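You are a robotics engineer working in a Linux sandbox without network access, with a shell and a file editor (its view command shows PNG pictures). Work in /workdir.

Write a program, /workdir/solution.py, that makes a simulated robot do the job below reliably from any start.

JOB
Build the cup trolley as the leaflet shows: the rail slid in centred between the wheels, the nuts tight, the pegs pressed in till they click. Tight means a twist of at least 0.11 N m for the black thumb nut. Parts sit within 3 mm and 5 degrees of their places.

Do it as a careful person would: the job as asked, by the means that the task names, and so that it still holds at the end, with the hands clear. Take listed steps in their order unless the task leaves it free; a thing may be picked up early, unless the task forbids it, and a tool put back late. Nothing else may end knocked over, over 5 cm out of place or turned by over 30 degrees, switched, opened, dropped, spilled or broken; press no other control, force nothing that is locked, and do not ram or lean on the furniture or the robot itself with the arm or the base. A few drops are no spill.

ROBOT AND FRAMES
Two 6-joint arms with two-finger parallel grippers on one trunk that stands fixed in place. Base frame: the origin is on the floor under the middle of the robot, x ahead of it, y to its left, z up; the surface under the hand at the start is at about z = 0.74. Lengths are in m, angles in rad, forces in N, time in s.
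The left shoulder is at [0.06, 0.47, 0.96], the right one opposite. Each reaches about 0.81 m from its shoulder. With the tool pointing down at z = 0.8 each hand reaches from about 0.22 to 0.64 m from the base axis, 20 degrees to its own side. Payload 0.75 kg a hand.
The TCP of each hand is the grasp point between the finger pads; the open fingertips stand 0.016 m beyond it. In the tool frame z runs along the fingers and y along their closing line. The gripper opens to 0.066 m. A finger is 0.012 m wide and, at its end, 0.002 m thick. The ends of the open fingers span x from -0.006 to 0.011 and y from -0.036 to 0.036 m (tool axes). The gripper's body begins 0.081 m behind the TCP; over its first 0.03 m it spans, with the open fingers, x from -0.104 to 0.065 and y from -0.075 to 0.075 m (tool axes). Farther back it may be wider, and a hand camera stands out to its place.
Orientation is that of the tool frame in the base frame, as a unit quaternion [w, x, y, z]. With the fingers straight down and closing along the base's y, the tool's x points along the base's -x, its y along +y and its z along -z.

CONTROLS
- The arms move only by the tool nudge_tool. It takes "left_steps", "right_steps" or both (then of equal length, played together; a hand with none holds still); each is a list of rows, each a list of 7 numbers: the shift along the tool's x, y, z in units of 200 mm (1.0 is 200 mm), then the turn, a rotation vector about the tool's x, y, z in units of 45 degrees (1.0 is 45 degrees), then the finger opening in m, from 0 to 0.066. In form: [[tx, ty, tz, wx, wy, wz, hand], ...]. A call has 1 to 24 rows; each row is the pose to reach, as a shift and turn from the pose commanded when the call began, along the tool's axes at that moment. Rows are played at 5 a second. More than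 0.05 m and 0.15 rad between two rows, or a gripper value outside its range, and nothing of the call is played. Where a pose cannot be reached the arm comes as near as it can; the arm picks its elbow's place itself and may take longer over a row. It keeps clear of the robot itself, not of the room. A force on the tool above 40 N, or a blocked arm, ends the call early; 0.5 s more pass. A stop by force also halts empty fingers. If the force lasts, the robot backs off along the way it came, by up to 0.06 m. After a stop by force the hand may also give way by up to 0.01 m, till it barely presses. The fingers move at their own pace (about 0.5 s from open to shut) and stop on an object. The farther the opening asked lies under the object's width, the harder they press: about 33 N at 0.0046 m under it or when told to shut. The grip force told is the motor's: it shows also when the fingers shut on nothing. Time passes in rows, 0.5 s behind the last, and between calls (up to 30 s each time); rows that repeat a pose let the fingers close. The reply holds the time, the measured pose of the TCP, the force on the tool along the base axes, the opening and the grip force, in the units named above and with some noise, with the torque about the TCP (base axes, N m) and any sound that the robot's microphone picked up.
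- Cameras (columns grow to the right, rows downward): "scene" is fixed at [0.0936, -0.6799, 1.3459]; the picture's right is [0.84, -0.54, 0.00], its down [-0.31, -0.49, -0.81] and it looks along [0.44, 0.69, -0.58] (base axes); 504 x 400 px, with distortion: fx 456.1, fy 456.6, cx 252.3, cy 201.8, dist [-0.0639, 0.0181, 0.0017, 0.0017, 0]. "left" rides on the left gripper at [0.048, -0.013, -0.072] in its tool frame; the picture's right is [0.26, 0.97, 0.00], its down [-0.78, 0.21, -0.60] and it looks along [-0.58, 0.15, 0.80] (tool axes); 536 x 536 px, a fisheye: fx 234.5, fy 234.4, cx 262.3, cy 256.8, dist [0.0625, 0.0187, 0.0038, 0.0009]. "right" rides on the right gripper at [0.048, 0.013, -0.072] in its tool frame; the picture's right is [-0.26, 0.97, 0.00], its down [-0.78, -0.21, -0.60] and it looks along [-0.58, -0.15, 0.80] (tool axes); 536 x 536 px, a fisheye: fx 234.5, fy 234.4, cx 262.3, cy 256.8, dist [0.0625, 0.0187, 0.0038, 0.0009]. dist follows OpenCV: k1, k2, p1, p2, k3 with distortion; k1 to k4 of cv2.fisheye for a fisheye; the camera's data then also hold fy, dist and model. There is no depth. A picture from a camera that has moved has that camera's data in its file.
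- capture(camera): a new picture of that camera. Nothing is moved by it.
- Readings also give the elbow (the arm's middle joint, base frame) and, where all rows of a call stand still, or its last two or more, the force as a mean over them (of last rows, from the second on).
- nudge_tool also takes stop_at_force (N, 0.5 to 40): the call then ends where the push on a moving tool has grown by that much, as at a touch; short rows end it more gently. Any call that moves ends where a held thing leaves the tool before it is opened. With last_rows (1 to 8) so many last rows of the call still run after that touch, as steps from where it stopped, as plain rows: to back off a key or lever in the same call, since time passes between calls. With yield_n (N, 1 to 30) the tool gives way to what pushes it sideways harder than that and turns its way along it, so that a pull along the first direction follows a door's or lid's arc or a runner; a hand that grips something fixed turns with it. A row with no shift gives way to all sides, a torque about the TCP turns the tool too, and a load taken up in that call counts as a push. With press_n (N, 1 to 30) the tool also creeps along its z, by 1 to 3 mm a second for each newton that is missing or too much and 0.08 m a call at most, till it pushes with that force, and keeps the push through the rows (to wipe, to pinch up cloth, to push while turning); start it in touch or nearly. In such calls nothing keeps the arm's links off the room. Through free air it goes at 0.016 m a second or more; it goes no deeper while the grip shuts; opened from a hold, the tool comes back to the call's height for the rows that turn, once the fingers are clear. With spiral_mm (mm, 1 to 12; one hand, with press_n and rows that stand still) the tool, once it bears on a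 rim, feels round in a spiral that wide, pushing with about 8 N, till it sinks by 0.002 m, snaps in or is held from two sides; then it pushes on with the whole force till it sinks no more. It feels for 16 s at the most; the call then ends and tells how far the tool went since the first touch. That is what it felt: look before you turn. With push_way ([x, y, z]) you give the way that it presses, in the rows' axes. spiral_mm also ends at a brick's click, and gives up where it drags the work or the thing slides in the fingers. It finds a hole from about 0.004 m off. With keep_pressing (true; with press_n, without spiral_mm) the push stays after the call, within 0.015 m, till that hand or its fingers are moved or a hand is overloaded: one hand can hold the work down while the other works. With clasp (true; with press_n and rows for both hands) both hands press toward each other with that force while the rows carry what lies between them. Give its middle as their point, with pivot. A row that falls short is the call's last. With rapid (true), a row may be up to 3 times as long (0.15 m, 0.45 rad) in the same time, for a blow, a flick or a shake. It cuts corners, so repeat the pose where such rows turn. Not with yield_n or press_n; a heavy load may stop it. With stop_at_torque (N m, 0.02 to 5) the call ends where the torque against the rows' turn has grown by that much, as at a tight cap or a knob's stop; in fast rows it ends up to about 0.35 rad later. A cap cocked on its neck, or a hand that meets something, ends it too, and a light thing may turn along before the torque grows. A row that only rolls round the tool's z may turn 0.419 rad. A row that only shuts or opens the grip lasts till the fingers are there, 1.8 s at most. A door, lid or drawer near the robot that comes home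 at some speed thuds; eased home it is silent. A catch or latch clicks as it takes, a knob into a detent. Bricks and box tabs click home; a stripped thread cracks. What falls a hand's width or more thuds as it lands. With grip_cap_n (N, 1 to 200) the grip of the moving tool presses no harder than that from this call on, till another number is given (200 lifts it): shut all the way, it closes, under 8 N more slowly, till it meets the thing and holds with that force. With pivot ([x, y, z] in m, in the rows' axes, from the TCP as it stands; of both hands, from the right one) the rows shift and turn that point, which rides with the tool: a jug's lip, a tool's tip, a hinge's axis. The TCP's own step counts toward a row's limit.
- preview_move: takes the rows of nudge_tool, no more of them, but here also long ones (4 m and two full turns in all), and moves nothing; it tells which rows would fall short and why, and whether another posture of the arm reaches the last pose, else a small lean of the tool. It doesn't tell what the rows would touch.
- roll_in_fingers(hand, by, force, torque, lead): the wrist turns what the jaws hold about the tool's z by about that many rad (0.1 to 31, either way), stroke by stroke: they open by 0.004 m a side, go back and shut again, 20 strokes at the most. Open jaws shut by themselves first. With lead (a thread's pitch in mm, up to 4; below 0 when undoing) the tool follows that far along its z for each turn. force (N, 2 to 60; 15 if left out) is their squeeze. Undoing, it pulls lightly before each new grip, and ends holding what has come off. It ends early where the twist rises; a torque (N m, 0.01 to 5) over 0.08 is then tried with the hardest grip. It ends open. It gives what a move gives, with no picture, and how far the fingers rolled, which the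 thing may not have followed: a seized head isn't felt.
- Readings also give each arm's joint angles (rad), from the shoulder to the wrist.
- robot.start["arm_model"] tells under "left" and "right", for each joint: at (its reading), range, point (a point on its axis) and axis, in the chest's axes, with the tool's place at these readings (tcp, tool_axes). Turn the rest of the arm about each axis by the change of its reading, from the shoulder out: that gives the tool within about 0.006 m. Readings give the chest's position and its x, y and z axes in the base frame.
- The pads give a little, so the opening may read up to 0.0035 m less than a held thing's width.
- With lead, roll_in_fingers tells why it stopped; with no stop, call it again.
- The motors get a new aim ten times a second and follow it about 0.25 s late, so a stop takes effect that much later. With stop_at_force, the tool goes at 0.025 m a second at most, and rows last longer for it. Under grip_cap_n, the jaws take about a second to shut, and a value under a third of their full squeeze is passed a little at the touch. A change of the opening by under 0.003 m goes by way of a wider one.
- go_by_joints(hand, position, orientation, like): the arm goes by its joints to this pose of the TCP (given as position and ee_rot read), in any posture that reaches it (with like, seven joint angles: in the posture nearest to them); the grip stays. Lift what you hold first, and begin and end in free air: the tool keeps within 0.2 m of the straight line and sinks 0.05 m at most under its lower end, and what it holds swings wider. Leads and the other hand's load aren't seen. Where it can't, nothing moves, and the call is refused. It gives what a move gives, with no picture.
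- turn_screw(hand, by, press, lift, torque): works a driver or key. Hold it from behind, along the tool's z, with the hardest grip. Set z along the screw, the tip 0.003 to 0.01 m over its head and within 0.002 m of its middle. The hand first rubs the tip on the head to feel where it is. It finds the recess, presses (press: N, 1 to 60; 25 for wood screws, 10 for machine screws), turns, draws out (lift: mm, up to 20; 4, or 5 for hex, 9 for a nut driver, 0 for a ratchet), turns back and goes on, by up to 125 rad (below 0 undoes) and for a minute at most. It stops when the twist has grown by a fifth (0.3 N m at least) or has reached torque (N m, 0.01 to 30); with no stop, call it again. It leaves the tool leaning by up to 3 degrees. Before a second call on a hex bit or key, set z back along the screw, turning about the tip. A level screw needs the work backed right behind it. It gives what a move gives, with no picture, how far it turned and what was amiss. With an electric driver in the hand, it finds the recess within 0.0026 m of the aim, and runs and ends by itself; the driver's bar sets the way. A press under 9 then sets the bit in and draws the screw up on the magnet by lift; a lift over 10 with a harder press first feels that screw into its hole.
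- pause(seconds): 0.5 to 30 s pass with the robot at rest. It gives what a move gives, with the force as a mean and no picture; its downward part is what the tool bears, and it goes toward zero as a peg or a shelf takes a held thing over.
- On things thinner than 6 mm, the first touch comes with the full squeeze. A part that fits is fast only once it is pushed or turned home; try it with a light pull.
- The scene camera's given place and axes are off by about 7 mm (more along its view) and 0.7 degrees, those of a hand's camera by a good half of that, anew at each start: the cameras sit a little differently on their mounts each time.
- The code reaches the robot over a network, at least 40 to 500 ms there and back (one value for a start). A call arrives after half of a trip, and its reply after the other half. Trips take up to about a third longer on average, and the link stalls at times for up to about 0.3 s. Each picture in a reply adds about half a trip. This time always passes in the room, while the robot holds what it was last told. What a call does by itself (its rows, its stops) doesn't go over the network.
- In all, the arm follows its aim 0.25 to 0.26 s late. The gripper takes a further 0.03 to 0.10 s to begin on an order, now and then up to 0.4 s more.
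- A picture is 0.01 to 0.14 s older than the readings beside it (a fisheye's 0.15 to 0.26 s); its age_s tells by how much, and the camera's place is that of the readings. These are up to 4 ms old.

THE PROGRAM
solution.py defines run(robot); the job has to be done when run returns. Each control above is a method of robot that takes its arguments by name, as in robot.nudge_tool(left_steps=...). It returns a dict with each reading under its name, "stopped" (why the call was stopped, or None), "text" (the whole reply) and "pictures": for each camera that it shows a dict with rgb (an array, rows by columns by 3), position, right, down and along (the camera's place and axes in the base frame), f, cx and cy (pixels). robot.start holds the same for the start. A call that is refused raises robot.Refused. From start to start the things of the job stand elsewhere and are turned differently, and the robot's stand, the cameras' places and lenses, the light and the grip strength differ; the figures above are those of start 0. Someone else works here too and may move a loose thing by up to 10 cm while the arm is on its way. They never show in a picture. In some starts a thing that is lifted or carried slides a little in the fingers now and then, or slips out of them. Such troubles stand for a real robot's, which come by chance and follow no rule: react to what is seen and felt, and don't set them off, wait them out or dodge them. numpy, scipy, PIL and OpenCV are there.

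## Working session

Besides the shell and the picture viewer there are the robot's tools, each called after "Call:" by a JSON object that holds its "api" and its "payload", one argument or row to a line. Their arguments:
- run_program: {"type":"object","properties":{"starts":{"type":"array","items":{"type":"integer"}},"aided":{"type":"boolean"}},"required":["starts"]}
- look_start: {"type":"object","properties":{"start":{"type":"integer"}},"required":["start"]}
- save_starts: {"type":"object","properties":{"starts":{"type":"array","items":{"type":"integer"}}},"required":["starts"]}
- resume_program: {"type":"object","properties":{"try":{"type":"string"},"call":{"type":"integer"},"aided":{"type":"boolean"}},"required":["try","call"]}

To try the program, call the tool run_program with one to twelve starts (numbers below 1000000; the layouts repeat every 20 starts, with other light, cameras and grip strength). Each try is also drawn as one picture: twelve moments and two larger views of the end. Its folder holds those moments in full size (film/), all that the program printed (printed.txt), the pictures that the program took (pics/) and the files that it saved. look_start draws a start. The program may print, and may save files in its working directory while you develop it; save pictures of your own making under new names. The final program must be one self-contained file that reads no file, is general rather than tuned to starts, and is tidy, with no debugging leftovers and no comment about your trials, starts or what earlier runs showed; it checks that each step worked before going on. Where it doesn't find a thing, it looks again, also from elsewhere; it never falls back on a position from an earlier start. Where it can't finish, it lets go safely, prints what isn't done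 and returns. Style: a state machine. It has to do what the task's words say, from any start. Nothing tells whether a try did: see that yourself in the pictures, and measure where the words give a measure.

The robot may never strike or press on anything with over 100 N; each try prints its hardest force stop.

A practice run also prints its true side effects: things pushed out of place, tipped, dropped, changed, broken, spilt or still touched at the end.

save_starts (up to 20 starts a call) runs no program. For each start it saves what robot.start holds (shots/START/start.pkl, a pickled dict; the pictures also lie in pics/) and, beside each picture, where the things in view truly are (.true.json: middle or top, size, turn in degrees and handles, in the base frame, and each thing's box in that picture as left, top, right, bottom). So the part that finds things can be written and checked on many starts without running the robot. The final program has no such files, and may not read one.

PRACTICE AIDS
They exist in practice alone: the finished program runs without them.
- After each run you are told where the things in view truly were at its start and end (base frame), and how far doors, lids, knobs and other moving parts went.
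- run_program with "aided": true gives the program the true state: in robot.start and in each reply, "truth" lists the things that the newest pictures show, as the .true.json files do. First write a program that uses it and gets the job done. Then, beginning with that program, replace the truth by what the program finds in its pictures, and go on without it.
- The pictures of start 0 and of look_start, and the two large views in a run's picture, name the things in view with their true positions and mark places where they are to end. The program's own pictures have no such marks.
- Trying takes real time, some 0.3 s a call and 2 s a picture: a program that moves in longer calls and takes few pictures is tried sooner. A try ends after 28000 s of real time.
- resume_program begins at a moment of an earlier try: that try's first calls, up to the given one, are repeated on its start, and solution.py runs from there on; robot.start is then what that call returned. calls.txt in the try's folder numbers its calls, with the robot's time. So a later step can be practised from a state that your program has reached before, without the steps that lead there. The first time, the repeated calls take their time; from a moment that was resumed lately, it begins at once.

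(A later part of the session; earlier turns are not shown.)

```bash
cd /workdir; cat src/job.py
```

```text
from hands import *


# ---------------------------------------------------------------- the job

STUD_TIP, SHOULDER, DECK_TOP, BOSS_TOP, PIN_TOUCH = MM * np.array([56, 38, 50, 62, 43])
PIN, WHEELBASE = 7 * MM, 112 * MM
PITCH, FREE_RUN, STROKE, TIGHT = 1 * MM, 36.0, 2.8, 0.11


class Job(Hands):
    """The steps of the leaflet as states; each does one part and names the next state."""

    def __init__(self, robot):
        super().__init__(robot)
        self.plate, self.station, self.state = None, None, "survey"
        self.troubles, self.loose_nut, self.turned = [], None, 0.0

    def step(self):
        try:
            self.state = getattr(self, self.state)()
        except Trouble as trouble:
            print(f"{self.state}: {trouble}")
            self.troubles.append(self.state)
            self.state = "recover"

    # -- what the steps share

    def reserved(self):
        return np.vstack([stand(self.station, 0.02), lane(self.station, 0.01), track(self.plate.pose, self.station, 0.01)])

    def free_seats(self, kind, spots):
        taken = self.plate.has(kind)
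        return [frame(spot + SEAT[kind] * MM * UP) for spot in spots if all(norm(spot[:2] - T[:2, 3]) > 0.01 for T in taken)]

    def build_in(self, kind, seat):
        self.plate.join(kind, seat)
        self.lost = None

    def fetch(self, parts, seat, tilts=TILTS):
        """Picks up the part that is easiest to take to a seat, by way of a stop on the table if need be."""
        for _ in range(3):
            goal, things = self.plate.pose @ seat, self.things()
            move, part = min(((best_move(part, goal, things, tilts), part) for part in parts), key=lambda o: o[0].cost)
            if move.cost > 12:
                cost, first, stopping = min((best_stop(part, goal, things, self.ground, self.reserved(), tilts) + (part,)
                                             for part in parts), key=lambda o: o[0])
                if cost + 4 < move.cost:
                    self.shift(stopping, first)
                    continue
            if np.isfinite(move.cost):
                arm = self.pick(part, move)
                return arm, frame(seat[:3, 3], self.plate.pose[:3, :3].T @ move.goal[:3, :3])
        raise Trouble(f"no way to bring the {parts[0].kind}")

    def over(self, arm, seat, height, base=None):
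        """The tool's pose that holds its part over a seat on the trolley or another base, at a height above the table."""
        return (base or self.plate).pose @ raised(seat, height - seat[2, 3]) @ inv(arm.grasp)

    def see(self, arm, base=None):
        """A look at the trolley or another base, which must be about where it was."""
        base = base or self.plate
        view = self.look(arm, base)
        if view.support.get(base, 0) < 0.4:
            raise Trouble(f"the {base.kind} isn't where it was")
        return view

    def align(self, arm, target, base=None):
        """Looks and corrects till the held part is where it should be, as the trolley stands."""
        for _ in range(3):
            self.see(arm, base)
            off = norm(gap(arm.tool, target())[:2])
            self.body.reach(arm, target())
            if off < 4 * MM:
                break

    def work_in(self, arm, at, rim, radius, swing=0.0, depth=2.5 * MM, push=3.2):
        """Lowers the held part past a rim; while it bears on that, moves it about under a light push. Tells if it sank."""
        def sunk():
            print(f"   sunk {-gap(at(rim), arm.tool)[2] / MM:.1f}", gap(at(rim), arm.tool)[:2] / MM)  # dev
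            return gap(at(rim), arm.tool)[2] < -depth

        way = line(arm.tool, at(rim + 3 * MM), 2.5 * MM) + line(at(rim + 3 * MM), at(rim - 2 * MM), 0.8 * MM)
        self.body.press(arm, way + way[-1:] * 3, [0] * len(way) + [0.7, 1.4, 2])
        for size in (1, 2):
            if sunk():
                return True
            middle = (at(rim) @ arm.grasp)[:3, 3]
            self.body.press(arm, twisted(wiggled(at(rim - MM), size * radius), middle, size * swing), push)
        return sunk()

    def enter(self, arm, at, rim, radius, base=None, **options):
        """Works the held part in past a rim; where it doesn't go, lifts it and takes new aim."""
        for _ in range(4):
            if self.work_in(arm, at, rim, radius, **options):
                return
            self.body.go(arm, at(rim + 5 * MM), 0.004)
            self.align(arm, lambda: at(rim + 4 * MM), base)
        raise Trouble(f"the {arm.held.kind} doesn't go in")

    def face_station(self, part):
        """Names that end of a long part its front which points more the station's way."""
        if abs(wrapped(yaw_of(part.pose) - yaw_of(self.station))) > np.pi / 2:
            part.turn_round()
            self.world.add(part, (2 * MM, 2 * MM, 2 * DEG))

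    def stands_well(self):
        """Whether the trolley can be built where the plate stands."""
        plate = self.plate
        return station_strain(plate.pose, 0) < station_strain(self.station, 8 * MM) + 5 \
            and not in_the_way(plate, plate.pose, self.world.parts, 4 * MM)

    def shown(self, view, kind, seat):
        """How well a view bears out a part on the trolley."""
        return Outline(view, Part(kind, self.plate.pose @ seat), self.world.parts).support()

    def find_on(self, view, kind, seat, most):
        """Looks for a part on its seat or up to a height over it; gives the support and how far it lies from the seat."""
        fits = []
        for z in np.arange(0, most + MM, 2 * MM):
            part = Part(kind, self.plate.pose @ raised(seat, z))
            support = fit_alone(view, part, self.world.parts, part.pose, np.r_[0.5, 0.5, 2, 1, 1, 1] * MM, (4, 3, 2, 2))
            fits.append((support, gap(self.plate.pose @ seat, part.pose)[:3]))
        return max(fits, key=lambda fit: fit[0] - 150 * norm(fit[1][:2]))

    # -- the states

    def survey(self):
        """Finds every part that isn't built in yet; looks again from elsewhere while one is missing."""
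        world, views = self.world, []
        trolley = [self.plate] if self.plate and self.plate.joined else []
        built = [kind for part in trolley for kind in ["plate"] + [joined for joined, _ in part.joined]]
        wanted = {kind: count - built.count(kind) for kind, count in COUNT.items()}
        for aside in ASIDES:
            views += self.look_round(aside)
            self.ground = survey(world, views, wanted, trolley)
            missing = [kind for kind, count in wanted.items() if len(world.of_kind(kind)) < count]
            if not missing:
                break
            print("missing", missing)  # dev
        else:
            raise Trouble("can't find the " + ", ".join(missing))
        self.plate = world.of_kind("plate")[0]
        if self.plate.has("rail"):
            return "nuts" if self.plate.has("deck") else "centre_rail"
        if not (trolley and self.stands_well()):
            self.station = choose_station(self.plate, world, self.ground)
        return "set_plate"

    def recover(self):
        """Frees the hands after a trouble."""
        for arm in self.arms.values():
            if arm.held:
                self.put_aside(arm)
            elif arm.tool[2, 3] < TABLE + 0.1:
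                self.body.grip(arm, min(arm.width + 0.008, OPEN), 2)
                self.body.lift(arm, 0.05)
        return "survey"

    def put_aside(self, arm):
        """Sets down what a hand holds: a peg in its holder, other parts where there is room."""
        part = arm.held
        if part is self.plate:
            self.leave(arm)
        elif not self.holds(arm, part.kind):
            self.let_go(arm)
        elif part.kind == "peg":
            self.return_peg(arm)
        else:
            self.body.lift(arm, 0.03, 0.008)
            part.pose = arm.tool @ arm.grasp
            places = [(cost + 20 * norm(place[:2, 3] - part.xy) + strain(arm.hand, place @ inv(arm.grasp)), place)
                      for place, cost in free_places(part, self.things(), self.ground, self.reserved())]
            self.put(arm, min(places, key=lambda offer: offer[0])[1])

    def return_peg(self, arm):
        holder, pegs = self.world.of_kind("holder")[0], self.world.of_kind("peg")
        seats = [frame((x, 0, 0), rot_z(turn)) for x in PEG_ROW for turn in HEADINGS
                 if all(norm(apply(holder.pose, (x, 0, 0))[:2] - peg.xy) > 0.01 for peg in pegs)]
        points = hand_points(opening_for("peg"))
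        seat = min(seats, key=lambda seat: stance_cost(arm.hand, [self.over(arm, seat, 0, holder)], points, self.things())[0])
        at = partial(self.over, arm, seat, base=holder)
        self.travel(arm, at(PIN + 15 * MM))
        self.align(arm, lambda: at(PIN + 4 * MM), holder)
        self.enter(arm, at, PIN, 0.9 * MM, holder, depth=2 * MM, push=2.2)
        self.body.go(arm, at(0), 0.002, free=False)
        self.leave(arm)

    def set_plate(self):
        """Slides the plate to the station; in stages, if no hand can hold it all the way."""
        plate = self.plate
        self.face_station(plate)
        if self.stands_well():
            self.station = plate.pose
            return "spacers"
        if in_the_way(plate, self.station, self.world.parts, 14 * MM):
            return "clear"
        way = slide_way(plate.pose, self.station)
        moves = [best_move(plate, place, self.things()) for place in (way[-1], way[2 * len(way) // 3], way[len(way) // 3])]
        self.slide(plate, moves[np.argmin([move.cost + (-3 if move.grip == "axle" else 6) * k for k, move in enumerate(moves)])])
        return "set_plate"

    def clear(self):
        """Moves aside a part that lies where the trolley is to be built."""
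        blocking = in_the_way(self.plate, self.station, self.world.parts, 14 * MM)
        if any(part.kind == "holder" for part in blocking):
            raise Trouble("the peg holder is in the way")
        offers = [best_stop(part, raised(self.station, 0.04), self.things(), self.ground, self.reserved(),
                            TILTS[:1] if part.kind == "nut" else TILTS) + (part,) for part in blocking]
        _, move, part = min(offers, key=lambda offer: offer[0])
        self.shift(part, move)
        return "set_plate"

    def spacers(self):
        return "spacers" if self.slip_on("spacer") else "wheels"

    def wheels(self):
        return "wheels" if self.slip_on("wheel") else "rail"

    def slip_on(self, kind):
        """Puts a spacer or a wheel on the next axle; tells whether there was one."""
        seats = self.free_seats(kind, STUDS)
        if not seats:
            return False
        arm, seat = self.fetch(self.world.of_kind(kind), seats[0])
        at = partial(self.over, arm, seat)
        self.travel(arm, at(STUD_TIP + 12 * MM))
        self.align(arm, lambda: at(STUD_TIP + 5 * MM))
        self.enter(arm, at, STUD_TIP, 1.3 * MM, push=2.2)
        self.enter(arm, at, SHOULDER, 1.1 * MM, swing=6 * DEG)
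        self.body.go(arm, at(seat[2, 3] + 2 * MM), 0.004, free=False)
        print("   down", gap(at(seat[2, 3]), arm.tool)[:3] / MM)  # dev
        self.let_go(arm)
        support, off = self.find_on(self.see(arm), "spacer top" if kind == "spacer" else kind, seat, 8 * MM)
        print(f"   seat {support:.2f}", off / MM)  # dev
        if support < 0.55 or off[2] > 3 * MM:
            raise Trouble(f"the {kind} isn't on its seat")
        self.build_in(kind, seat)
        return True

    def feed_tilt(self):
        return min(TILTS[:4], key=lambda tilt: feed_strain(self.plate.pose, tilt, 6 * MM))

    def rail(self):
        """Slides the rail in till it lies in both pairs of wheels; its front comes to each pair from a little above."""
        body, plate, rail = self.body, self.plate, self.world.of_kind("rail")[0]
        self.face_station(rail)
        arm, seat = self.fetch([rail], frame((RAIL_START, 0, SEAT["rail"] * MM)), [self.feed_tilt()])

        def at(front, lift):
            slope = (lift - 0.7 * MM) / (front + WHEELBASE / 2) if front > 0 else 0
            return plate.pose @ frame((front, 0, seat[2, 3] + lift), rot_y(-slope)) @ frame((-0.11, 0, 0)) @ inv(arm.grasp)

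        self.travel(arm, at(RAIL_START + 0.11, 15 * MM))
        self.align(arm, lambda: at(RAIL_START + 0.11, 3 * MM))
        for pair in (-WHEELBASE / 2, WHEELBASE / 2):
            for lift in MM * np.array([0, 2.5, -2, 4.5, -3.5, 0]):
                body.go(arm, at(pair - 15 * MM, lift + 2 * MM), 0.006, free=pair < 0)
                self.align(arm, lambda: at(pair - 14 * MM, lift + 2 * MM))
                before = plate.pose  # dev
                fronts = np.arange(-13, 7, 1.2)
                lifts = np.interp(fronts, (-9, -5, 0), (lift + 2 * MM, lift - MM, lift / 2 + 0.5 * MM))
                body.follow(arm, [at(pair + front * MM, z) for front, z in zip(fronts, lifts)], free=False)
                self.see(arm)
                front = apply(inv(plate.pose) @ rail.pose, (0.11, 0, 0))[0]
                print(f"   pair {(front - pair) / MM:.1f}", gap(before, plate.pose)[:2] / MM)  # dev
                if front > pair - 3.5 * MM:
                    break
            else:
                body.go(arm, at(RAIL_START + 0.11, MM), 0.006, free=False)
                raise Trouble("the rail doesn't go between the wheels")
        body.go(arm, at(WHEELBASE / 2 + 13 * MM, 0), 0.003, free=False)
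        self.build_in("rail", frame(((inv(plate.pose) @ self.let_go(arm).pose)[0, 3], 0, seat[2, 3])))
        return "centre_rail"

    def rail_offset(self, view):
        """How far the rail lies from the middle, by its ends in a view."""
        plate = self.plate
        seat = plate.take_off("rail")
        rail = Part("rail", plate.pose @ seat)
        support = fit_alone(view, rail, [plate], plate.pose, (10 * MM, 0.3 * MM, 0.3 * MM, 1e-4, 1e-4, 1e-4), (12, 8, 5, 3, 2, 2))
        offset = apply(inv(plate.pose), rail.pose[:3, 3])[0]
        plate.join("rail", frame((offset, 0, seat[2, 3])))
        print(f"   rail {support:.2f} {offset / MM:.1f}")  # dev
        return offset

    def centre_rail(self):
        """Takes the rail by its end and moves it to the middle."""
        body, plate, arm, tilt = self.body, self.plate, self.use("right"), self.feed_tilt()

        def at(offset):
            return grasp_pose("rail", apply(plate.pose, (offset - 0.098, 0, SEAT["rail"] * MM)), yaw_of(plate.pose), tilt)

        body.retrack(arm)
        self.travel(arm, raised(at(plate.has("rail")[0][0, 3]), 0.035), opening_for("rail"))
        for _ in range(5):
            offset = self.rail_offset(self.see(arm))
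            if abs(offset) < 1.2 * MM:
                return "nuts" if plate.has("deck") else "deck"
            body.go(arm, at(offset), 0.007)
            body.reach(arm, at(offset))
            body.grip(arm, 0, 2)
            start = arm.tool
            body.go(arm, nudged(start, np.r_[-offset * plate.pose[:3, 0], 0, 0, 0]), 0.004, free=False)
            offset += gap(start, arm.tool)[:3] @ plate.pose[:3, 0]
            plate.join("rail", frame((offset, 0, plate.take_off("rail")[2, 3])))
            body.grip(arm, opening_for("rail"), 2)
            body.lift(arm, 0.035)
        raise Trouble("the rail doesn't stay in the middle")

    def vantage(self, arm, view, T):
        """The pose beside T from which the camera sees most of the trolley past the held part."""
        offers = []
        for far in (0.065, 0.085):
            for way in np.arange(12) * 30 * DEG:
                aside = nudged(T, np.r_[rot_z(way)[:, 0] * far, 0, 0, 0])
                view.pose, arm.held.pose = aside @ arm.calibration.mount, aside @ arm.grasp
                outline = Outline(view, self.plate, self.world.parts + [arm.held])
                if len(outline.P) > 20 and np.isfinite(strain(arm.hand, aside)):
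                    W = apply(self.plate.pose, outline.P)
                    g = view.pull(W, outline.project()[1])
                    J = np.c_[g[:, :2], np.cross(W - self.plate.pose[:3, 3], g)[:, 2] / 0.06]
                    offers.append((far * np.trace(np.linalg.inv(J.T @ J + np.eye(3))), aside))
        return min(offers, key=lambda offer: offer[0])[1]

    def deck(self):
        """Lowers the deck onto the studs, aiming by a view from aside, as it hides them from above."""
        body, plate = self.body, self.plate
        arm, seat = self.fetch(self.world.of_kind("deck"), frame(SEAT["deck"] * MM * UP))
        at = partial(self.over, arm, seat)
        view = self.look(arm)
        self.travel(arm, self.vantage(arm, view, at(STUD_TIP + 12 * MM)))
        for _ in range(5):
            self.see(arm)
            body.go(arm, at(STUD_TIP + 7 * MM), 0.012)
            self.look(arm)
            body.reach(arm, at(STUD_TIP + 4 * MM))
            if self.work_in(arm, at, STUD_TIP, 1.5 * MM, 1 * DEG):
                body.go(arm, at(SHOULDER), 0.002, free=False)
                print("   down", gap(at(SHOULDER), arm.tool)[:3] / MM)  # dev
            self.look(arm)
            if arm.held.pose[2, 3] < TABLE + SHOULDER + 6 * MM:
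                break
            body.go(arm, at(STUD_TIP + 12 * MM), 0.006)
            body.go(arm, self.vantage(arm, view, at(STUD_TIP + 12 * MM)), 0.012)
        else:
            raise Trouble("the deck doesn't go onto the studs")
        self.let_go(arm)
        plate.join("deck", seat)
        view = self.look(arm, plate)
        plate.take_off("deck")
        support, off = self.find_on(view, "deck", seat, 4 * MM)
        print(f"   deck {support:.2f}", off / MM)  # dev
        if support < 0.5 or off[2] > 3 * MM:
            raise Trouble("the deck doesn't lie on its seat")
        self.build_in("deck", max((seat, seat @ frame(R=rot_z(np.pi))), key=lambda place: self.shown(view, "deck", place)))
        return "nuts"

    def nuts(self):
        """Sets a nut on the next stud and gives it a first turn."""
        if self.loose_nut:
            return "tighten"
        seats = self.free_seats("nut", STUDS)
        if not seats:
            return "pad"
        arm, seat = self.fetch(self.world.of_kind("nut"), seats[0], TILTS[:1])

        def at(height, twist):
            turn = arm.calibration.reading(self.over(arm, seat, height))[5] - twist
            return self.over(arm, seat @ frame(R=rot_z(turn)), height)

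        self.travel(arm, at(STUD_TIP + 12 * MM, 0.3 - STROKE))
        self.align(arm, lambda: at(STUD_TIP + 3 * MM, 0.1 - STROKE))
        twists = np.arange(0.2 - STROKE, STROKE - 0.1, 0.13)
        depths = 1.3 * np.arange(len(twists)) - 3
        self.body.press(arm, [at(STUD_TIP - MM * min(depth, 2), twist) for depth, twist in zip(depths, twists)],
                        2.2 * ramp(depths, 2, 5))
        arm.held, self.loose_nut, self.turned = None, (arm, seat), twists[-1] - twists[0]
        self.plate.join("nut", raised(seat, 5 * MM))
        return "tighten"

    def tighten(self):
        """Screws the loose nut down stroke by stroke, near its seat in short steps, till it resists three fresh grips."""
        body, plate, (arm, seat), firm = self.body, self.plate, self.loose_nut, 0

        def at(height):
            T = grasp_pose("nut", apply(plate.pose, (seat[0, 3], seat[1, 3], height - MM)), 0, 0)
            return T @ frame(R=rot_z(-STROKE - arm.calibration.reading(T)[5]))

        if norm(gap(arm.tool, at(STUD_TIP))[:3]) > 0.015:
            body.retrack(self.use(arm.hand))
            self.travel(arm, at(STUD_TIP + 0.02), 0.029)
        for _ in range(20):
            body.grip(arm, 0.029)
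            if firm == 3:
                body.lift(arm, 0.04)
                self.loose_nut = None
                return "nuts"
            body.roll(arm, -STROKE)
            view = self.see(arm)
            plate.take_off("nut")
            support, off = self.find_on(view, "nut", seat, 6 * MM)
            print(f"   nut {support:.2f}", off / MM, gap(arm.tool, at(seat[2, 3] + off[2]))[:3] / MM, end=" ")  # dev
            if support < 0.4:
                self.loose_nut = None
                raise Trouble("the nut isn't on its stud")
            plate.join("nut", raised(seat, off[2] * (not firm)))
            body.reach(arm, at(seat[2, 3] + off[2]), 0.7 * MM, 1.5 * MM, 3)
            body.grip(arm, 0)
            if self.holds(arm, "nut"):
                free = min(FREE_RUN - self.turned, 2 * np.pi * (off[2] - 0.8 * MM) / PITCH)
                firm += self.turn_nut(arm, free) and (off[2] < 1.6 * MM or self.turned > FREE_RUN)
                self.turned += arm.q[5] + STROKE
                print(f"turned {self.turned:.1f}", end="")  # dev
            print()  # dev
        raise Trouble("the nut doesn't get tight")

    def turn_nut(self, arm, free):
        """One stroke, fast as far as the nut surely runs free; tells whether it ended at a twist that is tight."""
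        if free > 0.5:
            self.body.roll(arm, min(STROKE, arm.aim[5] + free), rest=0)
            print(f"[{free:.1f}] {arm.twist:.2f}", end=" ")  # dev
        while arm.aim[5] < STROKE - 0.01 and self.holds(arm, "nut"):
            self.body.roll(arm, min(STROKE, arm.aim[5] + 0.35), rest=0)
            print(f"{arm.twist:.2f}", end=" ")  # dev
            if arm.twist > TIGHT + 0.01:
                return True
        return False

    def pad(self):
        """Sets the cork pad over the deck's boss."""
        if self.plate.has("pad"):
            return "pegs"
        arm, seat = self.fetch(self.world.of_kind("pad"), frame(SEAT["pad"] * MM * UP))
        at = partial(self.over, arm, seat)
        self.travel(arm, at(BOSS_TOP + 15 * MM))
        self.align(arm, lambda: at(BOSS_TOP + 5 * MM))
        self.enter(arm, at, BOSS_TOP, 1.5 * MM)
        self.body.go(arm, at(DECK_TOP - 2 * MM), 0.002, free=False)
        print("   down", gap(at(DECK_TOP), arm.tool)[:3] / MM)  # dev
        if gap(at(DECK_TOP), arm.tool)[2] > 2 * MM:
            self.body.press(arm, wiggled(at(DECK_TOP), MM), 5)
        self.let_go(arm)
        support, off = self.find_on(self.see(arm), "pad", seat, 12 * MM)
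        print(f"   pad {support:.2f}", off / MM)  # dev
        if support < 0.45 or off[2] > 3 * MM:
            raise Trouble("the pad doesn't lie on the deck")
        self.build_in("pad", seat)
        return "pegs"

    def pegs(self):
        """Stands a peg in the next hole, sets it upright and presses it, ever harder, till it clicks."""
        body, plate = self.body, self.plate
        seats = self.free_seats("peg", PEG_HOLES @ plate.has("deck")[0][:3, :3].T)
        if not seats:
            return "inspect"
        arm, seat = self.fetch(self.world.of_kind("peg"), seats[0])
        at = partial(self.over, arm, seat)
        self.travel(arm, at(PIN_TOUCH + 15 * MM))
        body.sounds.clear()
        for _ in range(4):
            self.align(arm, lambda: at(PIN_TOUCH + 4 * MM))
            self.enter(arm, at, PIN_TOUCH, 0.9 * MM, depth=1.6 * MM, push=2.2)
            if not body.sounds:
                self.see(arm)
            for force in (5, 7, 9, 11, 13):
                if not body.sounds:
                    body.press(arm, [at(PIN_TOUCH - 4.5 * MM)] * 2, [force - 1, force])
                    print("   press", force, gap(at(0), arm.tool)[:3] / MM, body.sounds)  # dev
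            if body.sounds:
                break
            body.go(arm, at(PIN_TOUCH + 5 * MM), 0.004)
        else:
            raise Trouble("the peg doesn't click in")
        body.go(arm, at(seat[2, 3]), free=False)
        self.let_go(arm)
        view = self.see(arm)
        print("   lean", self.lean_of([view], seat))  # dev
        self.build_in("peg", seat)
        return "pegs"

    def lean_of(self, views, seat):
        """How a peg on its seat leans, as a turn about the mouth of its hole, and how well the views bear that out."""
        mouth = self.plate.pose @ frame((seat[0, 3], seat[1, 3], DECK_TOP))
        peg, fits = Part("peg", mouth), []
        for view in views:
            for lean in bench_grid((-9, -9), (10, 10), 4.5).reshape(-1, 2) * DEG:
                peg.pose = mouth @ frame(R=spin(np.r_[lean, 0])) @ frame((0, 0, seat[2, 3] - DECK_TOP))
                support = fit_alone(view, peg, self.world.parts, peg.pose @ frame((0, 0, DECK_TOP - seat[2, 3])),
                                    (0.3 * MM, 0.3 * MM, 0.3 * MM, 5 * DEG, 5 * DEG, 1e-4), (5, 3, 2))
                fits.append((round(support, 2), np.cross(UP, peg.pose[:3, 2])[:2] / DEG))
        return max(fits, key=lambda fit: fit[0])

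    def inspect(self):
        for arm in self.arms.values():
            self.park(arm)
        return "done"
```

```bash
cd /workdir; cat src/hands.py
```

```text
from plan import *


# ---------------------------------------------------------------- looking, picking and putting

LOOKOUTS = [(0.36, 0.34, 0.97, 0, 20), (0.52, 0.29, 0.97, 5, 0), (0.50, 0.10, 0.97, 15, 35), (0.36, 0.07, 0.96, 5, 0)]
ASIDES = [(0, 0, 0, 0, 0), (-0.03, 0.06, 0.02, 0, -35), (0.03, -0.05, -0.03, 10, 25)]
PLAY = {  # how far a part may have moved in the fingers, in mm and degrees along the tool's axes: as a rule, and after a slip
    "rail": ((0.05, 0.4, 0.05, 0.02, 1.5, 0.7), (4, 0.5, 4, 0.02, 10, 3)),
    "deck": ((2, 0.5, 1, 1, 2, 2), (4, 0.5, 4, 2, 10, 6)),
    "peg": ((0.15, 0.4, 0.05, 0.3, 3, 0.1), (2, 0.5, 3, 0.3, 10, 0.1)),
    "ring": ((2, 0.5, 1, 0.1, 0.1, 0.1), (3, 0.5, 3, 0.1, 0.1, 0.1))}


def lookout(hand, x, y, z, tilt=0, turn=0):
    p = (x, y * SIDE[hand], z)
    return pointing(p, bearing(hand, p) + turn * DEG * SIDE[hand], tilt * DEG)


class Hands:
    """What the robot can do with the parts on its table."""

    def __init__(self, robot):
        self.world = World()
        self.body = Body(robot, self.world)
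        self.arms, self.ground, self.lost = self.body.arms, None, None

    def things(self):
        return self.world.parts + ([self.ground] if self.ground else [])

    # -- moving about

    def travel(self, arm, T, opening=None):
        """Takes the hand over everything on the table to a pose."""
        if not arm.reaches(T):
            raise Trouble("the hand doesn't reach so far")
        points, margin, step = hand_points(max(arm.width, opening or 0)), 0.02, 0.035
        if arm.held:
            points = np.vstack([points, apply(arm.grasp, underside(arm.held))])
            margin, step = (0.022, 0.03) if arm.held.kind in ROUND else (0.035, 0.02)
        way = way_over(arm.tool, T, arm.hand, points, self.things(), margin, step) if self.ground else line(arm.tool, T, 0.04)
        if opening is not None:
            arm.opening = opening
        if not self.body.follow(arm, way):
            raise Trouble("the arm was stopped on its way")

    def park(self, arm):
        T = lookout(arm.hand, 0.28, 0.42, 0.98)
        if norm(gap(arm.tool, T)[:3]) > 0.05:
            self.travel(arm, T)

    def use(self, hand):
        """Gives an arm the table to itself."""
        for arm in self.arms.values():
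            if arm.hand != hand:
                self.park(arm)
        return self.arms[hand]

    # -- looking

    def look_round(self, aside):
        """Pictures of the whole table from both hands, with the marks of parts in them."""
        views = []
        for hand, order in (("right", 1), ("left", -1)):
            arm, seen = self.use(hand), []
            self.body.retrack(arm)
            for place in LOOKOUTS[::order]:
                self.travel(arm, lookout(hand, *np.add(place, aside)), OPEN)
                seen.append(self.body.snap(arm))
            if not self.ground:
                arm.calibration.mount = fit_mount(seen, nominal_mount(hand))
            views += seen[::-order]
        for view in views:
            view.mask_hand(self.world.arms[view.hand].mount, OPEN)
            self.world.locate(view)
            view.colours, plan = colours(view)[0], Plan(view)
            view.marks = [Mark(view, kind, *found) for kind in LOOKS for found in plan.find(kind, LIKELY)]
        return views

    def look(self, arm, *loose):
        """Takes a picture and fits the map to it; loose parts may have shifted a little."""
        world, view = self.world, self.body.snap(arm)
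        held = [arm.held] if arm.held else []
        for part in held:
            part.pose = view.tool @ arm.grasp
        for part in loose:
            world.add(part, (3 * MM, 3 * MM, 3 * DEG))
        for peg in [part for part in held + list(loose) if part.kind == "peg"]:
            view.unmask(apply(peg.pose, (0, 0, 61 * MM)), 6 * MM)
        world.solve([view], world.outlines(view, held), (9, 7, 5, 4, 3))
        for outline in world.outlines(view, held):
            if outline.part in loose and outline.support() < 0.6:
                outline.part.pose = outline.search(12 * MM, 14 * DEG * (outline.part.radius > 0.1))
                world.add(outline.part, (3 * MM, 3 * MM, 3 * DEG))
                world.solve([view], world.outlines(view, held), (5, 4, 3))
        outlines = [outline for outline in world.outlines(view, held) if outline.support() > 0.35]
        world.solve([view], outlines, (3, 2, 2))
        world.commit()
        arm.calibration.slip = view.slip
        view.support = {outline.part: outline.support() for outline in outlines}
        if arm.held:
            self.see_held(arm, view)
        return view

    def see_held(self, arm, view):
        """Finds how the part lies in the fingers: much as before, unless a slip fits the picture clearly better."""
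        part, fits = arm.held, []
        pinch = view.tool @ frame((3.5 * MM, 0, (16 - GRIPS[part.kind][3]) * MM))
        steady, slipped = np.array(PLAY.get(part.kind, PLAY["ring"])) * np.repeat((MM, DEG), 3)
        tries = [(0, 0, steady, (6, 5, 4, 3, 2, 2), 0)]
        tries += [(x, z, slipped, (12, 9, 7, 5, 4, 3, 2, 2), 0.15) for z in (0, 5) for x in (0, -4, 4)]
        for x, z, spread, reaches, doubt in tries:
            aside = np.r_[view.tool[:3, :3] @ (x * MM, 0, z * MM), 0, 0, 0]
            part.pose = nudged(view.tool @ arm.grasp, aside)
            support = fit_alone(view, part, [], nudged(pinch, aside), spread, reaches)
            fits.append((support - doubt, support, part.pose))
            if support > 0.8:
                break
        _, view.held, part.pose = max(fits, key=lambda fit: fit[0])
        if view.held < 0.3 or not self.holds(arm, part.kind):
            raise Trouble(f"the {part.kind} isn't properly in the fingers")
        arm.grasp = inv(view.tool) @ part.pose

    # -- picking and putting

    @staticmethod
    def holds(arm, kind):
        return abs(arm.width - (GRIPS[kind][0] - 1) * MM) < 4 * MM

    def take_hold(self, part, move):
        """Closes the fingers on a part; gives the arm."""
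        if move.hand is None:
            raise Trouble(f"no way to move the {part.kind}")
        arm, body = self.use(move.hand), self.body
        body.retrack(arm)
        self.travel(arm, raised(part.pose @ move.grasp, 0.04), opening_for(move.grip))
        if self.look(arm, part).support.get(part, 0) < 0.45:
            raise Trouble(f"the {part.kind} isn't where it was")
        T = part.pose @ move.grasp
        body.follow(arm, line(arm.tool, raised(T, 0.025)) + line(raised(T, 0.025), T, 0.007))
        body.reach(arm, T, 1.3 * MM, 1.2 * MM, 4)
        print("   at", gap(T, arm.tool)[:3] / MM)  # dev
        body.grip(arm, 0, 2)
        view = self.look(arm, part)
        self.world.remove(part)
        arm.held, arm.grip, arm.grasp = part, move.grip, inv(view.tool) @ part.pose
        if not self.holds(arm, move.grip):
            raise Trouble(f"the fingers missed the {part.kind}")
        if part.kind in ("spacer", "wheel", "nut"):
            self.see_held(arm, view)
        return arm

    def pick(self, part, move):
        arm = self.take_hold(part, move)
        self.body.lift(arm, 0.03 if part.kind in ROUND else 0.045, 0.008)
        return arm

    def let_go(self, arm):
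        """Opens the fingers and takes them straight up; the part counts as lost till it is seen in its place."""
        self.lost, arm.held = arm.held, None
        self.lost.pose = arm.tool @ arm.grasp
        self.body.grip(arm, opening_for(arm.grip), 2)
        self.body.lift(arm, 0.04)
        return self.lost

    def put(self, arm, place):
        """Sets the held part down on the table."""
        self.travel(arm, raised(place, 0.04) @ inv(arm.grasp))
        self.body.go(arm, raised(place, -0.5 * MM) @ inv(arm.grasp), 0.006, free=False)
        self.leave(arm)

    def leave(self, arm):
        """Lets go of a part that stands on the table, and looks where it is."""
        part = self.let_go(arm)
        part.pose = on_table(*part.xy, yaw_of(part.pose))
        if self.look(arm, self.world.add(part)).support.get(part, 0) < 0.45:
            raise Trouble(f"the {part.kind} isn't where it was put")
        self.lost = None

    def slide(self, plate, move):
        """Pulls the plate over the table, as it is too heavy to lift at arm's length."""
        arm = self.take_hold(plate, move)
        self.body.follow(arm, [T @ inv(arm.grasp) for T in slide_way(plate.pose, move.goal)], free=False)
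        self.leave(arm)

    def shift(self, part, move):
        self.put(self.pick(part, move), move.goal)
```

```bash
cd /workdir; cat src/kit.py src/motion.py src/world.py
```

```text
from geo import *


# ---------------------------------------------------------------- the kit, in mm

STUDS = MM * np.array([(56, 26, 0), (56, -26, 0), (-56, 26, 0), (-56, -26, 0)])
PEG_HOLES = MM * np.array([(0, 41, 0), (35.5, -20.5, 0), (-35.5, -20.5, 0)])
PEG_ROW = MM * np.array([-32, 0, 32])
AXLE = Round([(4.94, 11.2), (4.94, 36.3), (4.24, 37)])
THREAD = Round([(2.93, 37), (2.93, 54.9), (2.08, 55.75)])
SHAPES = {
    "plate": Shape(Slab(150.05, 84.04, 8.56, 4.25, 11.2), *[(solid, frame(p)) for p in STUDS for solid in (AXLE, THREAD)]),
    "spacer": Shape(Round([(8.45, 0), (8.45, 8.3)], [(5.3, 8.3), (8.45, 8.3)])),
    "wheel": Shape(Round([(13.3, 1.35), (18, 6.3), (18, 9.7), (13.3, 14.65)]),
                   Round([(10.8, 14.65), (10.8, 15.75)], [(5.43, 15.75)])),
    "rail": Shape(Slab(219.9, 18.95, 0, 0, 20.15)),
    "deck": Shape(Slab(150.5, 102, 9.4, 2, 10.8), Round([(19.8, 10.8), (19.8, 22.7), (18.8, 23.7)]),
                  *[(Round([], [(3.5, 10.8)]), frame(p)) for p in STUDS],
                  *[(Round([], [(3.3, 10.8)]), frame(p)) for p in PEG_HOLES]),
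    "nut": Shape(Round([(8.87, 2.3), (9.87, 3.3), (9.87, 12.4), (8.87, 13.4)], [(3.2, 13.4)])),
    "pad": Shape(Round([(27.8, 0), (27.8, 16.65)])),
    "holder": Shape(Slab(98.6, 38.9, 4.2, 0, 14.4)),
    "peg": Shape(Round([(5.78, 14.2), (5.78, 60.2), (4.2, 62.2)], [(4.2, 62.2)])),
    "spacer top": Shape(Round([], [(5.3, 8.3), (8.45, 8.3)]))}
COUNT = {"plate": 1, "spacer": 4, "wheel": 4, "rail": 1, "deck": 1, "nut": 4, "pad": 1, "holder": 1, "peg": 3}
SEAT = {"spacer": 12, "wheel": 21, "rail": 19, "deck": 38, "nut": 50, "pad": 50, "peg": 36}
ROUND = ("spacer", "wheel", "nut", "pad", "peg")
from survey import *


# ---------------------------------------------------------------- moving the arms

GIVE = 1e-3 * np.array([3, 5.6, 2.3, 8, 4.5, 70])  # of each joint, in rad for a N m
LAGS = 1e-3 * np.array([  # of each joint, turning forward and backward: unloaded, and by the lean of upper arm, forearm and hand
    [(-2.2, 0, 0, 0), (-8.2, 8.7, 7.3, 3.7), (-2.5, 0, 1.6, -1.1), (-1.5, 0, 0, 0), (-1.6, 0, 0, 4.5), (-2.7, 0, 0, 0)],
    [(2.7, 0, 0, 0), (10.1, 29, 17.5, 5.1), (8.1, 0, 3.9, -1.6), (1.7, 0, 0, 0), (3.9, 0, 0, 6.2), (1.5, 0, 0, 0)]])
LOADS = {"rail": 0.8e-3, "deck": 2.4e-3}


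class Trouble(Exception):
    """A step that didn't work out, but may be tried again."""


def line(A, B, step=0.03, turn=0.12):
    """Poses on the straight way from A to B, without A."""
    d = gap(A, B)
    n = int(max(1, np.ceil(norm(d[:3]) / step), np.ceil(norm(d[3:]) / turn)))
    return [nudged(A, d * k / n) for k in range(1, n + 1)]


def twisted(poses, point, angle):
    """The same poses, turned to and fro about the upright through a point."""
    swings = angle * np.sin(np.linspace(0, np.pi * max(1, round(len(poses) / 4)), len(poses) + 1)[1:])
    return [frame(point) @ frame(R=rot_z(swing)) @ frame(-point) @ T for T, swing in zip(poses, swings)]


def wiggled(T, radius):
    """Poses that lead the fingertips, from the wrist, round a widening spiral about a pose and back to it."""
    sizes, back = np.r_[np.linspace(0.25, 1, 13), np.ones(6), 0.6, 0.3, 0] * radius / HAND, frame((0, 0, -HAND))
    return [T @ back @ frame(R=spin((size * np.cos(k), size * np.sin(k), 0))) @ inv(back) for k, size in enumerate(sizes)]


class Arm:
    """One arm: what it reads, what it was last told, and what it holds."""

    def __init__(self, hand, calibration, reply):
        self.hand, self.calibration = hand, calibration
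        self.read(reply)
        self.aim, self.exact, self.opening = self.q.copy(), False, OPEN
        self.learnt = np.zeros((2, 6))
        self.held, self.grip, self.grasp = None, None, None

    def read(self, reply):
        w, x, y, z = reply[self.hand + "_ee_rot"]
        self.q = inverse(self.hand, frame(reply[self.hand + "_position"], Rotation.from_quat([x, y, z, w]).as_matrix()))
        self.width = reply[self.hand + "_grip_width"]
        self.twist = -np.dot(reply[self.hand + "_moment"], forward(self.hand, self.q)[:3, 2])
        self.joints = list(reply[self.hand + "_joint angles"])

    @property
    def tool(self):
        return self.calibration.tool(self.q)

    def reaches(self, T):
        q = self.calibration.reading(T)
        return np.abs(q - np.clip(q, *LIMITS)).max() < 0.5 * DEG

    def lags(self, q):
        """How far each joint reads from its command while it turns forward, and backward."""
        leans = np.sin([np.pi / 2, q[1] + 0.2, q[1] + q[2], q[1] + q[2] + q[4]])
        levers = np.array([norm(UPPER_ARM) * leans[1], 0]) + FOREARM * leans[2]
        lags = LAGS @ leans + self.learnt
        lags[:, 1:3] += LOADS.get(self.held and self.held.kind, 0) * np.array([[5, 2], [10, 6]]) * levers
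        ahead, back = lags
        return (ahead + back) / 2 + np.outer((-0.5, 0.5), np.maximum(back - ahead, 2e-3))

    def commands(self, readings):
        """Joint commands that lead through these readings in spite of friction, and each joint's last way."""
        last, way, out = self.q.copy(), np.zeros(6), []
        for q in readings:
            moving = np.abs(q - last) > 7e-4
            way[moving], last[moving] = np.sign(q - last)[moving], q[moving]
            ahead, back = self.lags(q)
            out.append(last - (ahead + back) / 2 - way * (ahead - back) / 2)
        return out, way

    def learn(self, q, way):
        """Corrects the lags by how far the joints came to rest from a reading that was meant."""
        miss = np.clip(self.q - q, -0.006, 0.006)
        self.learnt += 0.1 * miss * np.array([way > 0, way < 0])

    def rows(self, commands):
        """The rows of nudge_tool for joint commands."""
        back = inv(forward(self.hand, self.aim))
        steps = [back @ forward(self.hand, command) for command in commands]
        return [[float(v) for v in np.r_[T[:3, 3] / 0.2, turn_of(T[:3, :3]) / (45 * DEG), self.opening]] for T in steps]


class Body:
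    """The robot: both arms and their cameras."""

    def __init__(self, robot, world):
        self.robot, self.world = robot, world
        self.arms = {hand: Arm(hand, world.arms[hand], robot.start) for hand in SIDE}
        self.reply, self.sounds = None, []

    def call(self, control, **arguments):
        try:
            self.reply = getattr(self.robot, control)(**arguments)
        except self.robot.Refused as refusal:
            raise Trouble(f"a move was refused ({refusal})")
        self.sounds += [text for text in self.reply["text"].splitlines() if text.startswith("heard")]
        for arm in self.arms.values():
            arm.read(self.reply)
        return self.reply

    def lose_track(self, arm):
        """After a call that moved the command by itself, that is taken to lie where the arm rests."""
        arm.aim, arm.exact = arm.q - arm.lags(arm.q).mean(0), False

    def retrack(self, arm):
        """Sets the command to a known pose near the present one; needs free air."""
        if not arm.exact:
            aim = arm.q - arm.lags(arm.q).mean(0)
            T = forward(arm.hand, aim)
            x, y, z, w = Rotation.from_matrix(T[:3, :3]).as_quat().tolist()
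            self.call("go_by_joints", hand=arm.hand, position=T[:3, 3].tolist(), orientation=[w, x, y, z], like=arm.joints)
            arm.aim, arm.exact = aim, True

    def send(self, arm, commands, **options):
        """Plays joint commands; steps that are too long for a row are split."""
        fine, ahead = [arm.aim], list(np.clip(commands, *LIMITS))
        while ahead:
            d = gap(forward(arm.hand, fine[-1]), forward(arm.hand, ahead[0]))
            if norm(d[:3]) > 0.047 or norm(d[3:]) > 0.142 or np.abs(ahead[0] - fine[-1]).max() > 0.3:
                ahead.insert(0, (fine[-1] + ahead[0]) / 2)
            else:
                fine.append(ahead.pop(0))
        for k in range(1, len(fine), 24):
            batch = fine[k:k + 24]
            self.call("nudge_tool", **{arm.hand + "_steps": arm.rows(batch)}, **options)
            arm.aim = batch[-1]
            if self.reply["stopped"]:
                self.lose_track(arm)
                return False
        return True

    def press(self, arm, poses, forces):
        """Leads the tool through true poses while it pushes straight down with a force, or one for each."""
        readings = [arm.calibration.reading(T) for T in poses]
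        per_newton = -GIVE * jacobian(arm.hand, readings[-1])[2]
        commands = list(arm.commands(readings)[0] + np.outer(forces, per_newton))
        return self.send(arm, commands + commands[-1:])

    def follow(self, arm, poses, rest=2, free=True, **options):
        """Leads the tool through true poses, and leaves the joints without strain so that they don't creep."""
        readings = [arm.calibration.reading(T) for T in poses]
        commands, way = arm.commands(readings)
        last = readings[-1]
        done = self.send(arm, commands + commands[-1:] * rest + [last - arm.lags(last).mean(0)] * (rest > 0), **options)
        if done and free and np.abs(arm.q - last).max() > 0.04:
            print("   lost track", (arm.q - last) / MM)  # dev
            self.lose_track(arm)
        elif done and free and rest:
            arm.learn(last, way)
        return done

    def go(self, arm, T, step=0.03, **options):
        if not arm.reaches(T):
            raise Trouble("the hand doesn't reach so far")
        return self.follow(arm, line(arm.tool, T, step), **options)

    def lift(self, arm, height, step=0.012):
        self.follow(arm, line(arm.tool, raised(arm.tool, height), step))

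    def reach(self, arm, T, within=0.8 * MM, height=2 * MM, tries=2):
        """Corrects the tool's place till the readings agree with a pose."""
        for _ in range(tries):
            miss = gap(arm.tool, T)
            if norm(miss[:2]) < within and abs(miss[2]) < height and norm(miss[3:]) < 0.8 * DEG:
                break
            self.go(arm, T)

    def roll(self, arm, angle, step=0.4, rest=2, **options):
        """Turns the last joint alone to an angle."""
        turns = np.linspace(0, angle - arm.aim[5], int(abs(angle - arm.aim[5]) / step) + 2)[1:]
        rows = [[0, 0, 0, 0, 0, float(turn / (45 * DEG)), arm.opening] for turn in turns]
        self.call("nudge_tool", **{arm.hand + "_steps": rows + rows[-1:] * rest}, **options)
        arm.aim = np.r_[arm.aim[:5], angle]
        if self.reply["stopped"]:
            self.lose_track(arm)

    def grip(self, arm, opening, rows=1, **options):
        arm.opening = float(np.clip(opening, 0, OPEN))
        return self.send(arm, [arm.aim] * rows, **options)

    def snap(self, arm):
        """A picture from the hand's camera, placed by the arm's calibration."""
        view = View(self.robot.capture(camera=arm.hand)["pictures"][arm.hand])
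        view.hand, view.slip, view.opening = arm.hand, np.zeros(6), arm.width
        arm.q = view.q = inverse(arm.hand, view.pose @ inv(nominal_mount(arm.hand)))
        view.mask_hand(arm.calibration.mount, arm.width)
        self.world.locate(view)
        return view
from kin import *


# ---------------------------------------------------------------- what is known of the table

SLIP = np.array([0.7 * MM] * 3 + [0.15 * DEG] * 3)
LOOSE = np.array([0.03, 0.03, 0.3])


class Part:
    """A thing of the kit, or several that are joined."""

    def __init__(self, kind, pose):
        self.kind, self.pose, self.shape = kind, pose, SHAPES[kind]
        self.joined = []
        self.radius = 0.125 if kind in ("plate", "deck", "rail") else 0.06 if kind in ("holder", "peg") else 0.03

    @property
    def xy(self):
        return self.pose[:2, 3]

    def join(self, kind, place):
        self.joined.append((kind, place))
        self.shape = self.shape.joined(SHAPES[kind], place)

    def take_off(self, kind):
        """Takes the last joined part of a kind off again; gives its place."""
        joined, self.joined, self.shape = self.joined, [], SHAPES[self.kind]
        last = joined.pop(max(k for k, (other, _) in enumerate(joined) if other == kind))
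        for other in joined:
            self.join(*other)
        return last[1]

    def has(self, kind):
        """The places of the joined parts of a kind."""
        return [place for other, place in self.joined if other == kind]

    def turn_round(self):
        """Names the other end of a long part its front."""
        half, joined = frame(R=rot_z(np.pi)), self.joined
        self.pose, self.joined, self.shape = self.pose @ half, [], SHAPES[self.kind]
        for kind, place in joined:
            self.join(kind, half @ place)

    def state(self):
        return np.r_[self.xy, yaw_of(self.pose)]

    def distance(self, P):
        return self.shape.distance(apply(inv(self.pose), P))

    def covers(self, mark, view):
        """Whether a mark of a view lies on this part."""
        eye, spot = apply(inv(self.pose), [view.pose[:3, 3], mark.pose()[:3, 3] + mark.P[0, 2] * UP])
        return self.shape.hides((eye + (spot - eye) * eye[2] / (eye[2] - spot[2]))[None], eye, -3 * MM)[0]


class Outline:
    """The edge points of a part that a view shows."""

    def __init__(self, view, part, others=(), spacing=2.5):
        self.view, self.part = view, part
        eye = view.pose[:3, 3]
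        step = spacing * norm(part.pose[:3, 3] - eye) / view.focal[0]
        P, T = part.shape.contour(apply(inv(part.pose), eye), step)
        W = apply(part.pose, P)
        keep = view.shows(view.pixels(W))
        for other in others:
            if other is not part and keep.any() and self.may_hide(other, W[keep], eye):
                back = inv(other.pose)
                keep[keep] = ~other.shape.hides(apply(back, W[keep]), apply(back, eye), -0.5 * MM)
        self.P, self.T = P[keep], T[keep]

    @staticmethod
    def may_hide(other, W, eye):
        return norm(np.cross(unit(W - eye), other.pose[:3, 3] - eye)).min() < other.radius + 0.01

    def project(self):
        return self.view.project(inv(self.view.pose) @ self.part.pose, self.P, self.T)

    def measure(self, reach):
        """World points, their normals in the picture, the edges' offsets from them, and weights."""
        px, normal = self.project()
        offset, strength = self.view.edge_offsets(px, normal, reach)
        w = 4 * ramp(strength, 1.5, 9) / (1 + (3 * offset / reach) ** 2) ** 2 * min(1, np.sqrt(30 / len(px)))
        return apply(self.part.pose, self.P), normal, offset, w

    def search(self, shift, turn):
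        """The part's pose, within a shift and a turn on the table, that puts most points on edges."""
        view, pose, best = self.view, self.part.pose, (-1, None)
        side = np.linspace(-shift, shift, 21)
        shifts = np.stack(np.meshgrid(side, side, [0]), -1).reshape(-1, 1, 3)
        every = slice(None, None, 1 + len(self.P) // 120)
        for a in np.linspace(-turn, turn, 1 + 2 * int(turn / DEG)):
            seen = inv(view.pose) @ pose @ frame(R=rot_z(a))
            normal = view.project(seen, self.P[every], self.T[every])[1]
            px = view.lens(apply(seen, self.P[every]) + shifts @ view.pose[:3, :3])
            score = np.mean(np.sqrt(np.minimum(view.contrast(px, normal), 10)) * view.shows(px), 1)
            if score.max() > best[0]:
                best = (score.max(), nudged(pose, np.r_[shifts[score.argmax(), 0], 0, 0, a]))
        return best[1]

    def support(self):
        """The share of the points that lie on an edge."""
        if not len(self.P):
            return 0.0
        offset, strength = self.view.edge_offsets(*self.project(), 2)
        return float(np.mean(ramp(strength, 1.5, 4) * ramp(np.abs(offset), 1.4, 0.7)))


def fit_alone(view, part, others, pivot, spread, reaches):
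    """Fits one part's whole pose to a view; spread tells, in a frame on the part, how far it may have moved."""
    axes = block_diag(pivot[:3, :3], pivot[:3, :3])
    known = axes @ np.diag(np.asarray(spread, float) ** -2) @ axes.T
    start, fixed = pivot, inv(pivot) @ part.pose
    for reach in reaches:
        outline = Outline(view, part, others)
        if len(outline.P) < 8:
            return 0.0
        W, normal, offset, w = outline.measure(reach)
        g = view.pull(W, normal)
        J = np.c_[g, np.cross(W - pivot[:3, 3], g)]
        pivot = nudged(pivot, np.linalg.solve(known + J.T @ (w[:, None] * J), J.T @ (w * offset) - known @ gap(start, pivot)))
        part.pose = pivot @ fixed
    return Outline(view, part, others).support()


class Mark:
    """Where a view's colours showed a part."""

    def __init__(self, view, kind, score, pose):
        self.view, self.kind, self.score, self.part = view, kind, score, None
        size, height, turns = LOOKS[kind]
        self.P = MM * np.array([(x * size[0] / 3, 0, height) for x in ((-1, 1) if turns else (0,))])
        self.rays = unit(apply(inv(view.pose) @ pose, self.P))

    def pose(self):
        """The part's place by the view's present pose."""
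        eye, D = self.view.pose[:3, 3], self.rays @ self.view.pose[:3, :3].T
        W = eye + D * ((TABLE + self.P[0, 2] - eye[2]) / D[:, 2:])
        return on_table(*W.mean(0)[:2], np.arctan2(*(W[-1] - W[0])[1::-1]))

    def measure(self, reach):
        W, px = apply(self.part.pose, self.P), self.view.lens(self.rays)
        miss = min((px[::way] - self.view.pixels(W) for way in (1, -1)), key=np.linalg.norm)
        w = (0.1 if len(W) > 1 else 1.0) / (1 + (norm(miss) / reach) ** 2)
        return np.repeat(W, 2, 0), np.tile(np.eye(2), (len(W), 1)), miss.ravel(), np.repeat(w, 2)


class World:
    """The parts on the table and both arms' errors, estimated together from the pictures."""

    def __init__(self):
        self.arms = {hand: Calibration(hand) for hand in SIDE}
        self.parts = []
        self.cov = block_diag(*[arm.prior() for arm in self.arms.values()])
        self.mean, self.fitted = self.state(), None

    def state(self):
        return np.concatenate([arm.errors for arm in self.arms.values()] + [part.state() for part in self.parts])

    def slot(self, part):
        return 16 + 3 * self.parts.index(part) + np.arange(3)

    def of_kind(self, kind):
        return [part for part in self.parts if part.kind == kind]

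    def add(self, part, spread=LOOSE):
        """Puts a part on the map at its present pose, or anew if it is there already."""
        if part in self.parts:
            self.remove(part)
        self.parts.append(part)
        self.mean, self.cov = np.r_[self.mean, part.state()], block_diag(self.cov, np.diag(np.square(spread)))
        return part

    def remove(self, part):
        keep = np.delete(np.arange(len(self.mean)), self.slot(part))
        self.mean, self.cov = self.mean[keep], self.cov[np.ix_(keep, keep)]
        self.parts.remove(part)

    def locate(self, view):
        arm = self.arms[view.hand]
        view.tool = arm.tool(view.q, view.slip)
        view.pose = view.tool @ arm.mount

    def solve(self, views, clues, reaches):
        """Fits arms, parts and the views' own small errors to marks or outlines."""
        n, known = len(self.mean), np.linalg.inv(self.cov)
        prior = block_diag(known, *[np.diag(SLIP ** -2)] * len(views))
        joints = [jacobian(v.hand, v.q) @ self.arms[v.hand].effects(v.q) for v in views]
        for reach in reaches:
            drift = self.state() - self.mean
            drift[18::3] = wrapped(drift[18::3])
            H, b = prior.copy(), -prior @ np.concatenate([drift] + [view.slip for view in views])
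            for clue in clues:
                view, part, k = clue.view, clue.part, views.index(clue.view)
                W, normal, offset, w = clue.measure(reach)
                g = view.pull(W, normal)
                by_tool = -np.c_[g, np.cross(W - view.tool[:3, 3], g)]
                J = np.c_[by_tool @ joints[k], g[:, :2], np.cross(W - part.pose[:3, 3], g)[:, 2], by_tool]
                at = np.r_[8 * list(SIDE).index(view.hand) + np.arange(8), self.slot(part), n + 6 * k + np.arange(6)]
                H[np.ix_(at, at)] += J.T @ (w[:, None] * J)
                b[at] += J.T @ (w * offset)
            x = np.linalg.solve(H, b)
            for arm, step in zip(self.arms.values(), x[:16].reshape(2, 8)):
                arm.errors = arm.errors + step
            for part, step in zip(self.parts, x[16:n].reshape(-1, 3)):
                part.pose = nudged(part.pose, np.r_[step[:2], 0, 0, 0, step[2]])
            for view, step in zip(views, x[n:].reshape(-1, 6)):
                view.slip = view.slip + step
                self.locate(view)
            self.fitted = H

    def commit(self):
        """Takes the last fit as what is known from now on."""
        n = len(self.mean)
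        wander = np.r_[np.full(16, 0.01 * DEG), np.tile([0.05 * MM, 0.05 * MM, 0.03 * DEG], len(self.parts))]
        self.mean, self.cov = self.state(), np.linalg.inv(self.fitted)[:n, :n] + np.diag(wander ** 2)

    def outlines(self, view, held=()):
        """The outlines of all parts that a view shows well enough."""
        eye = view.pose[:3, 3]
        near = [part for part in self.parts if norm(part.pose[:3, 3] - eye) < 0.45]
        found = [Outline(view, part, self.parts + list(held)) for part in near]
        return [outline for outline in found if len(outline.P) >= 8]
```

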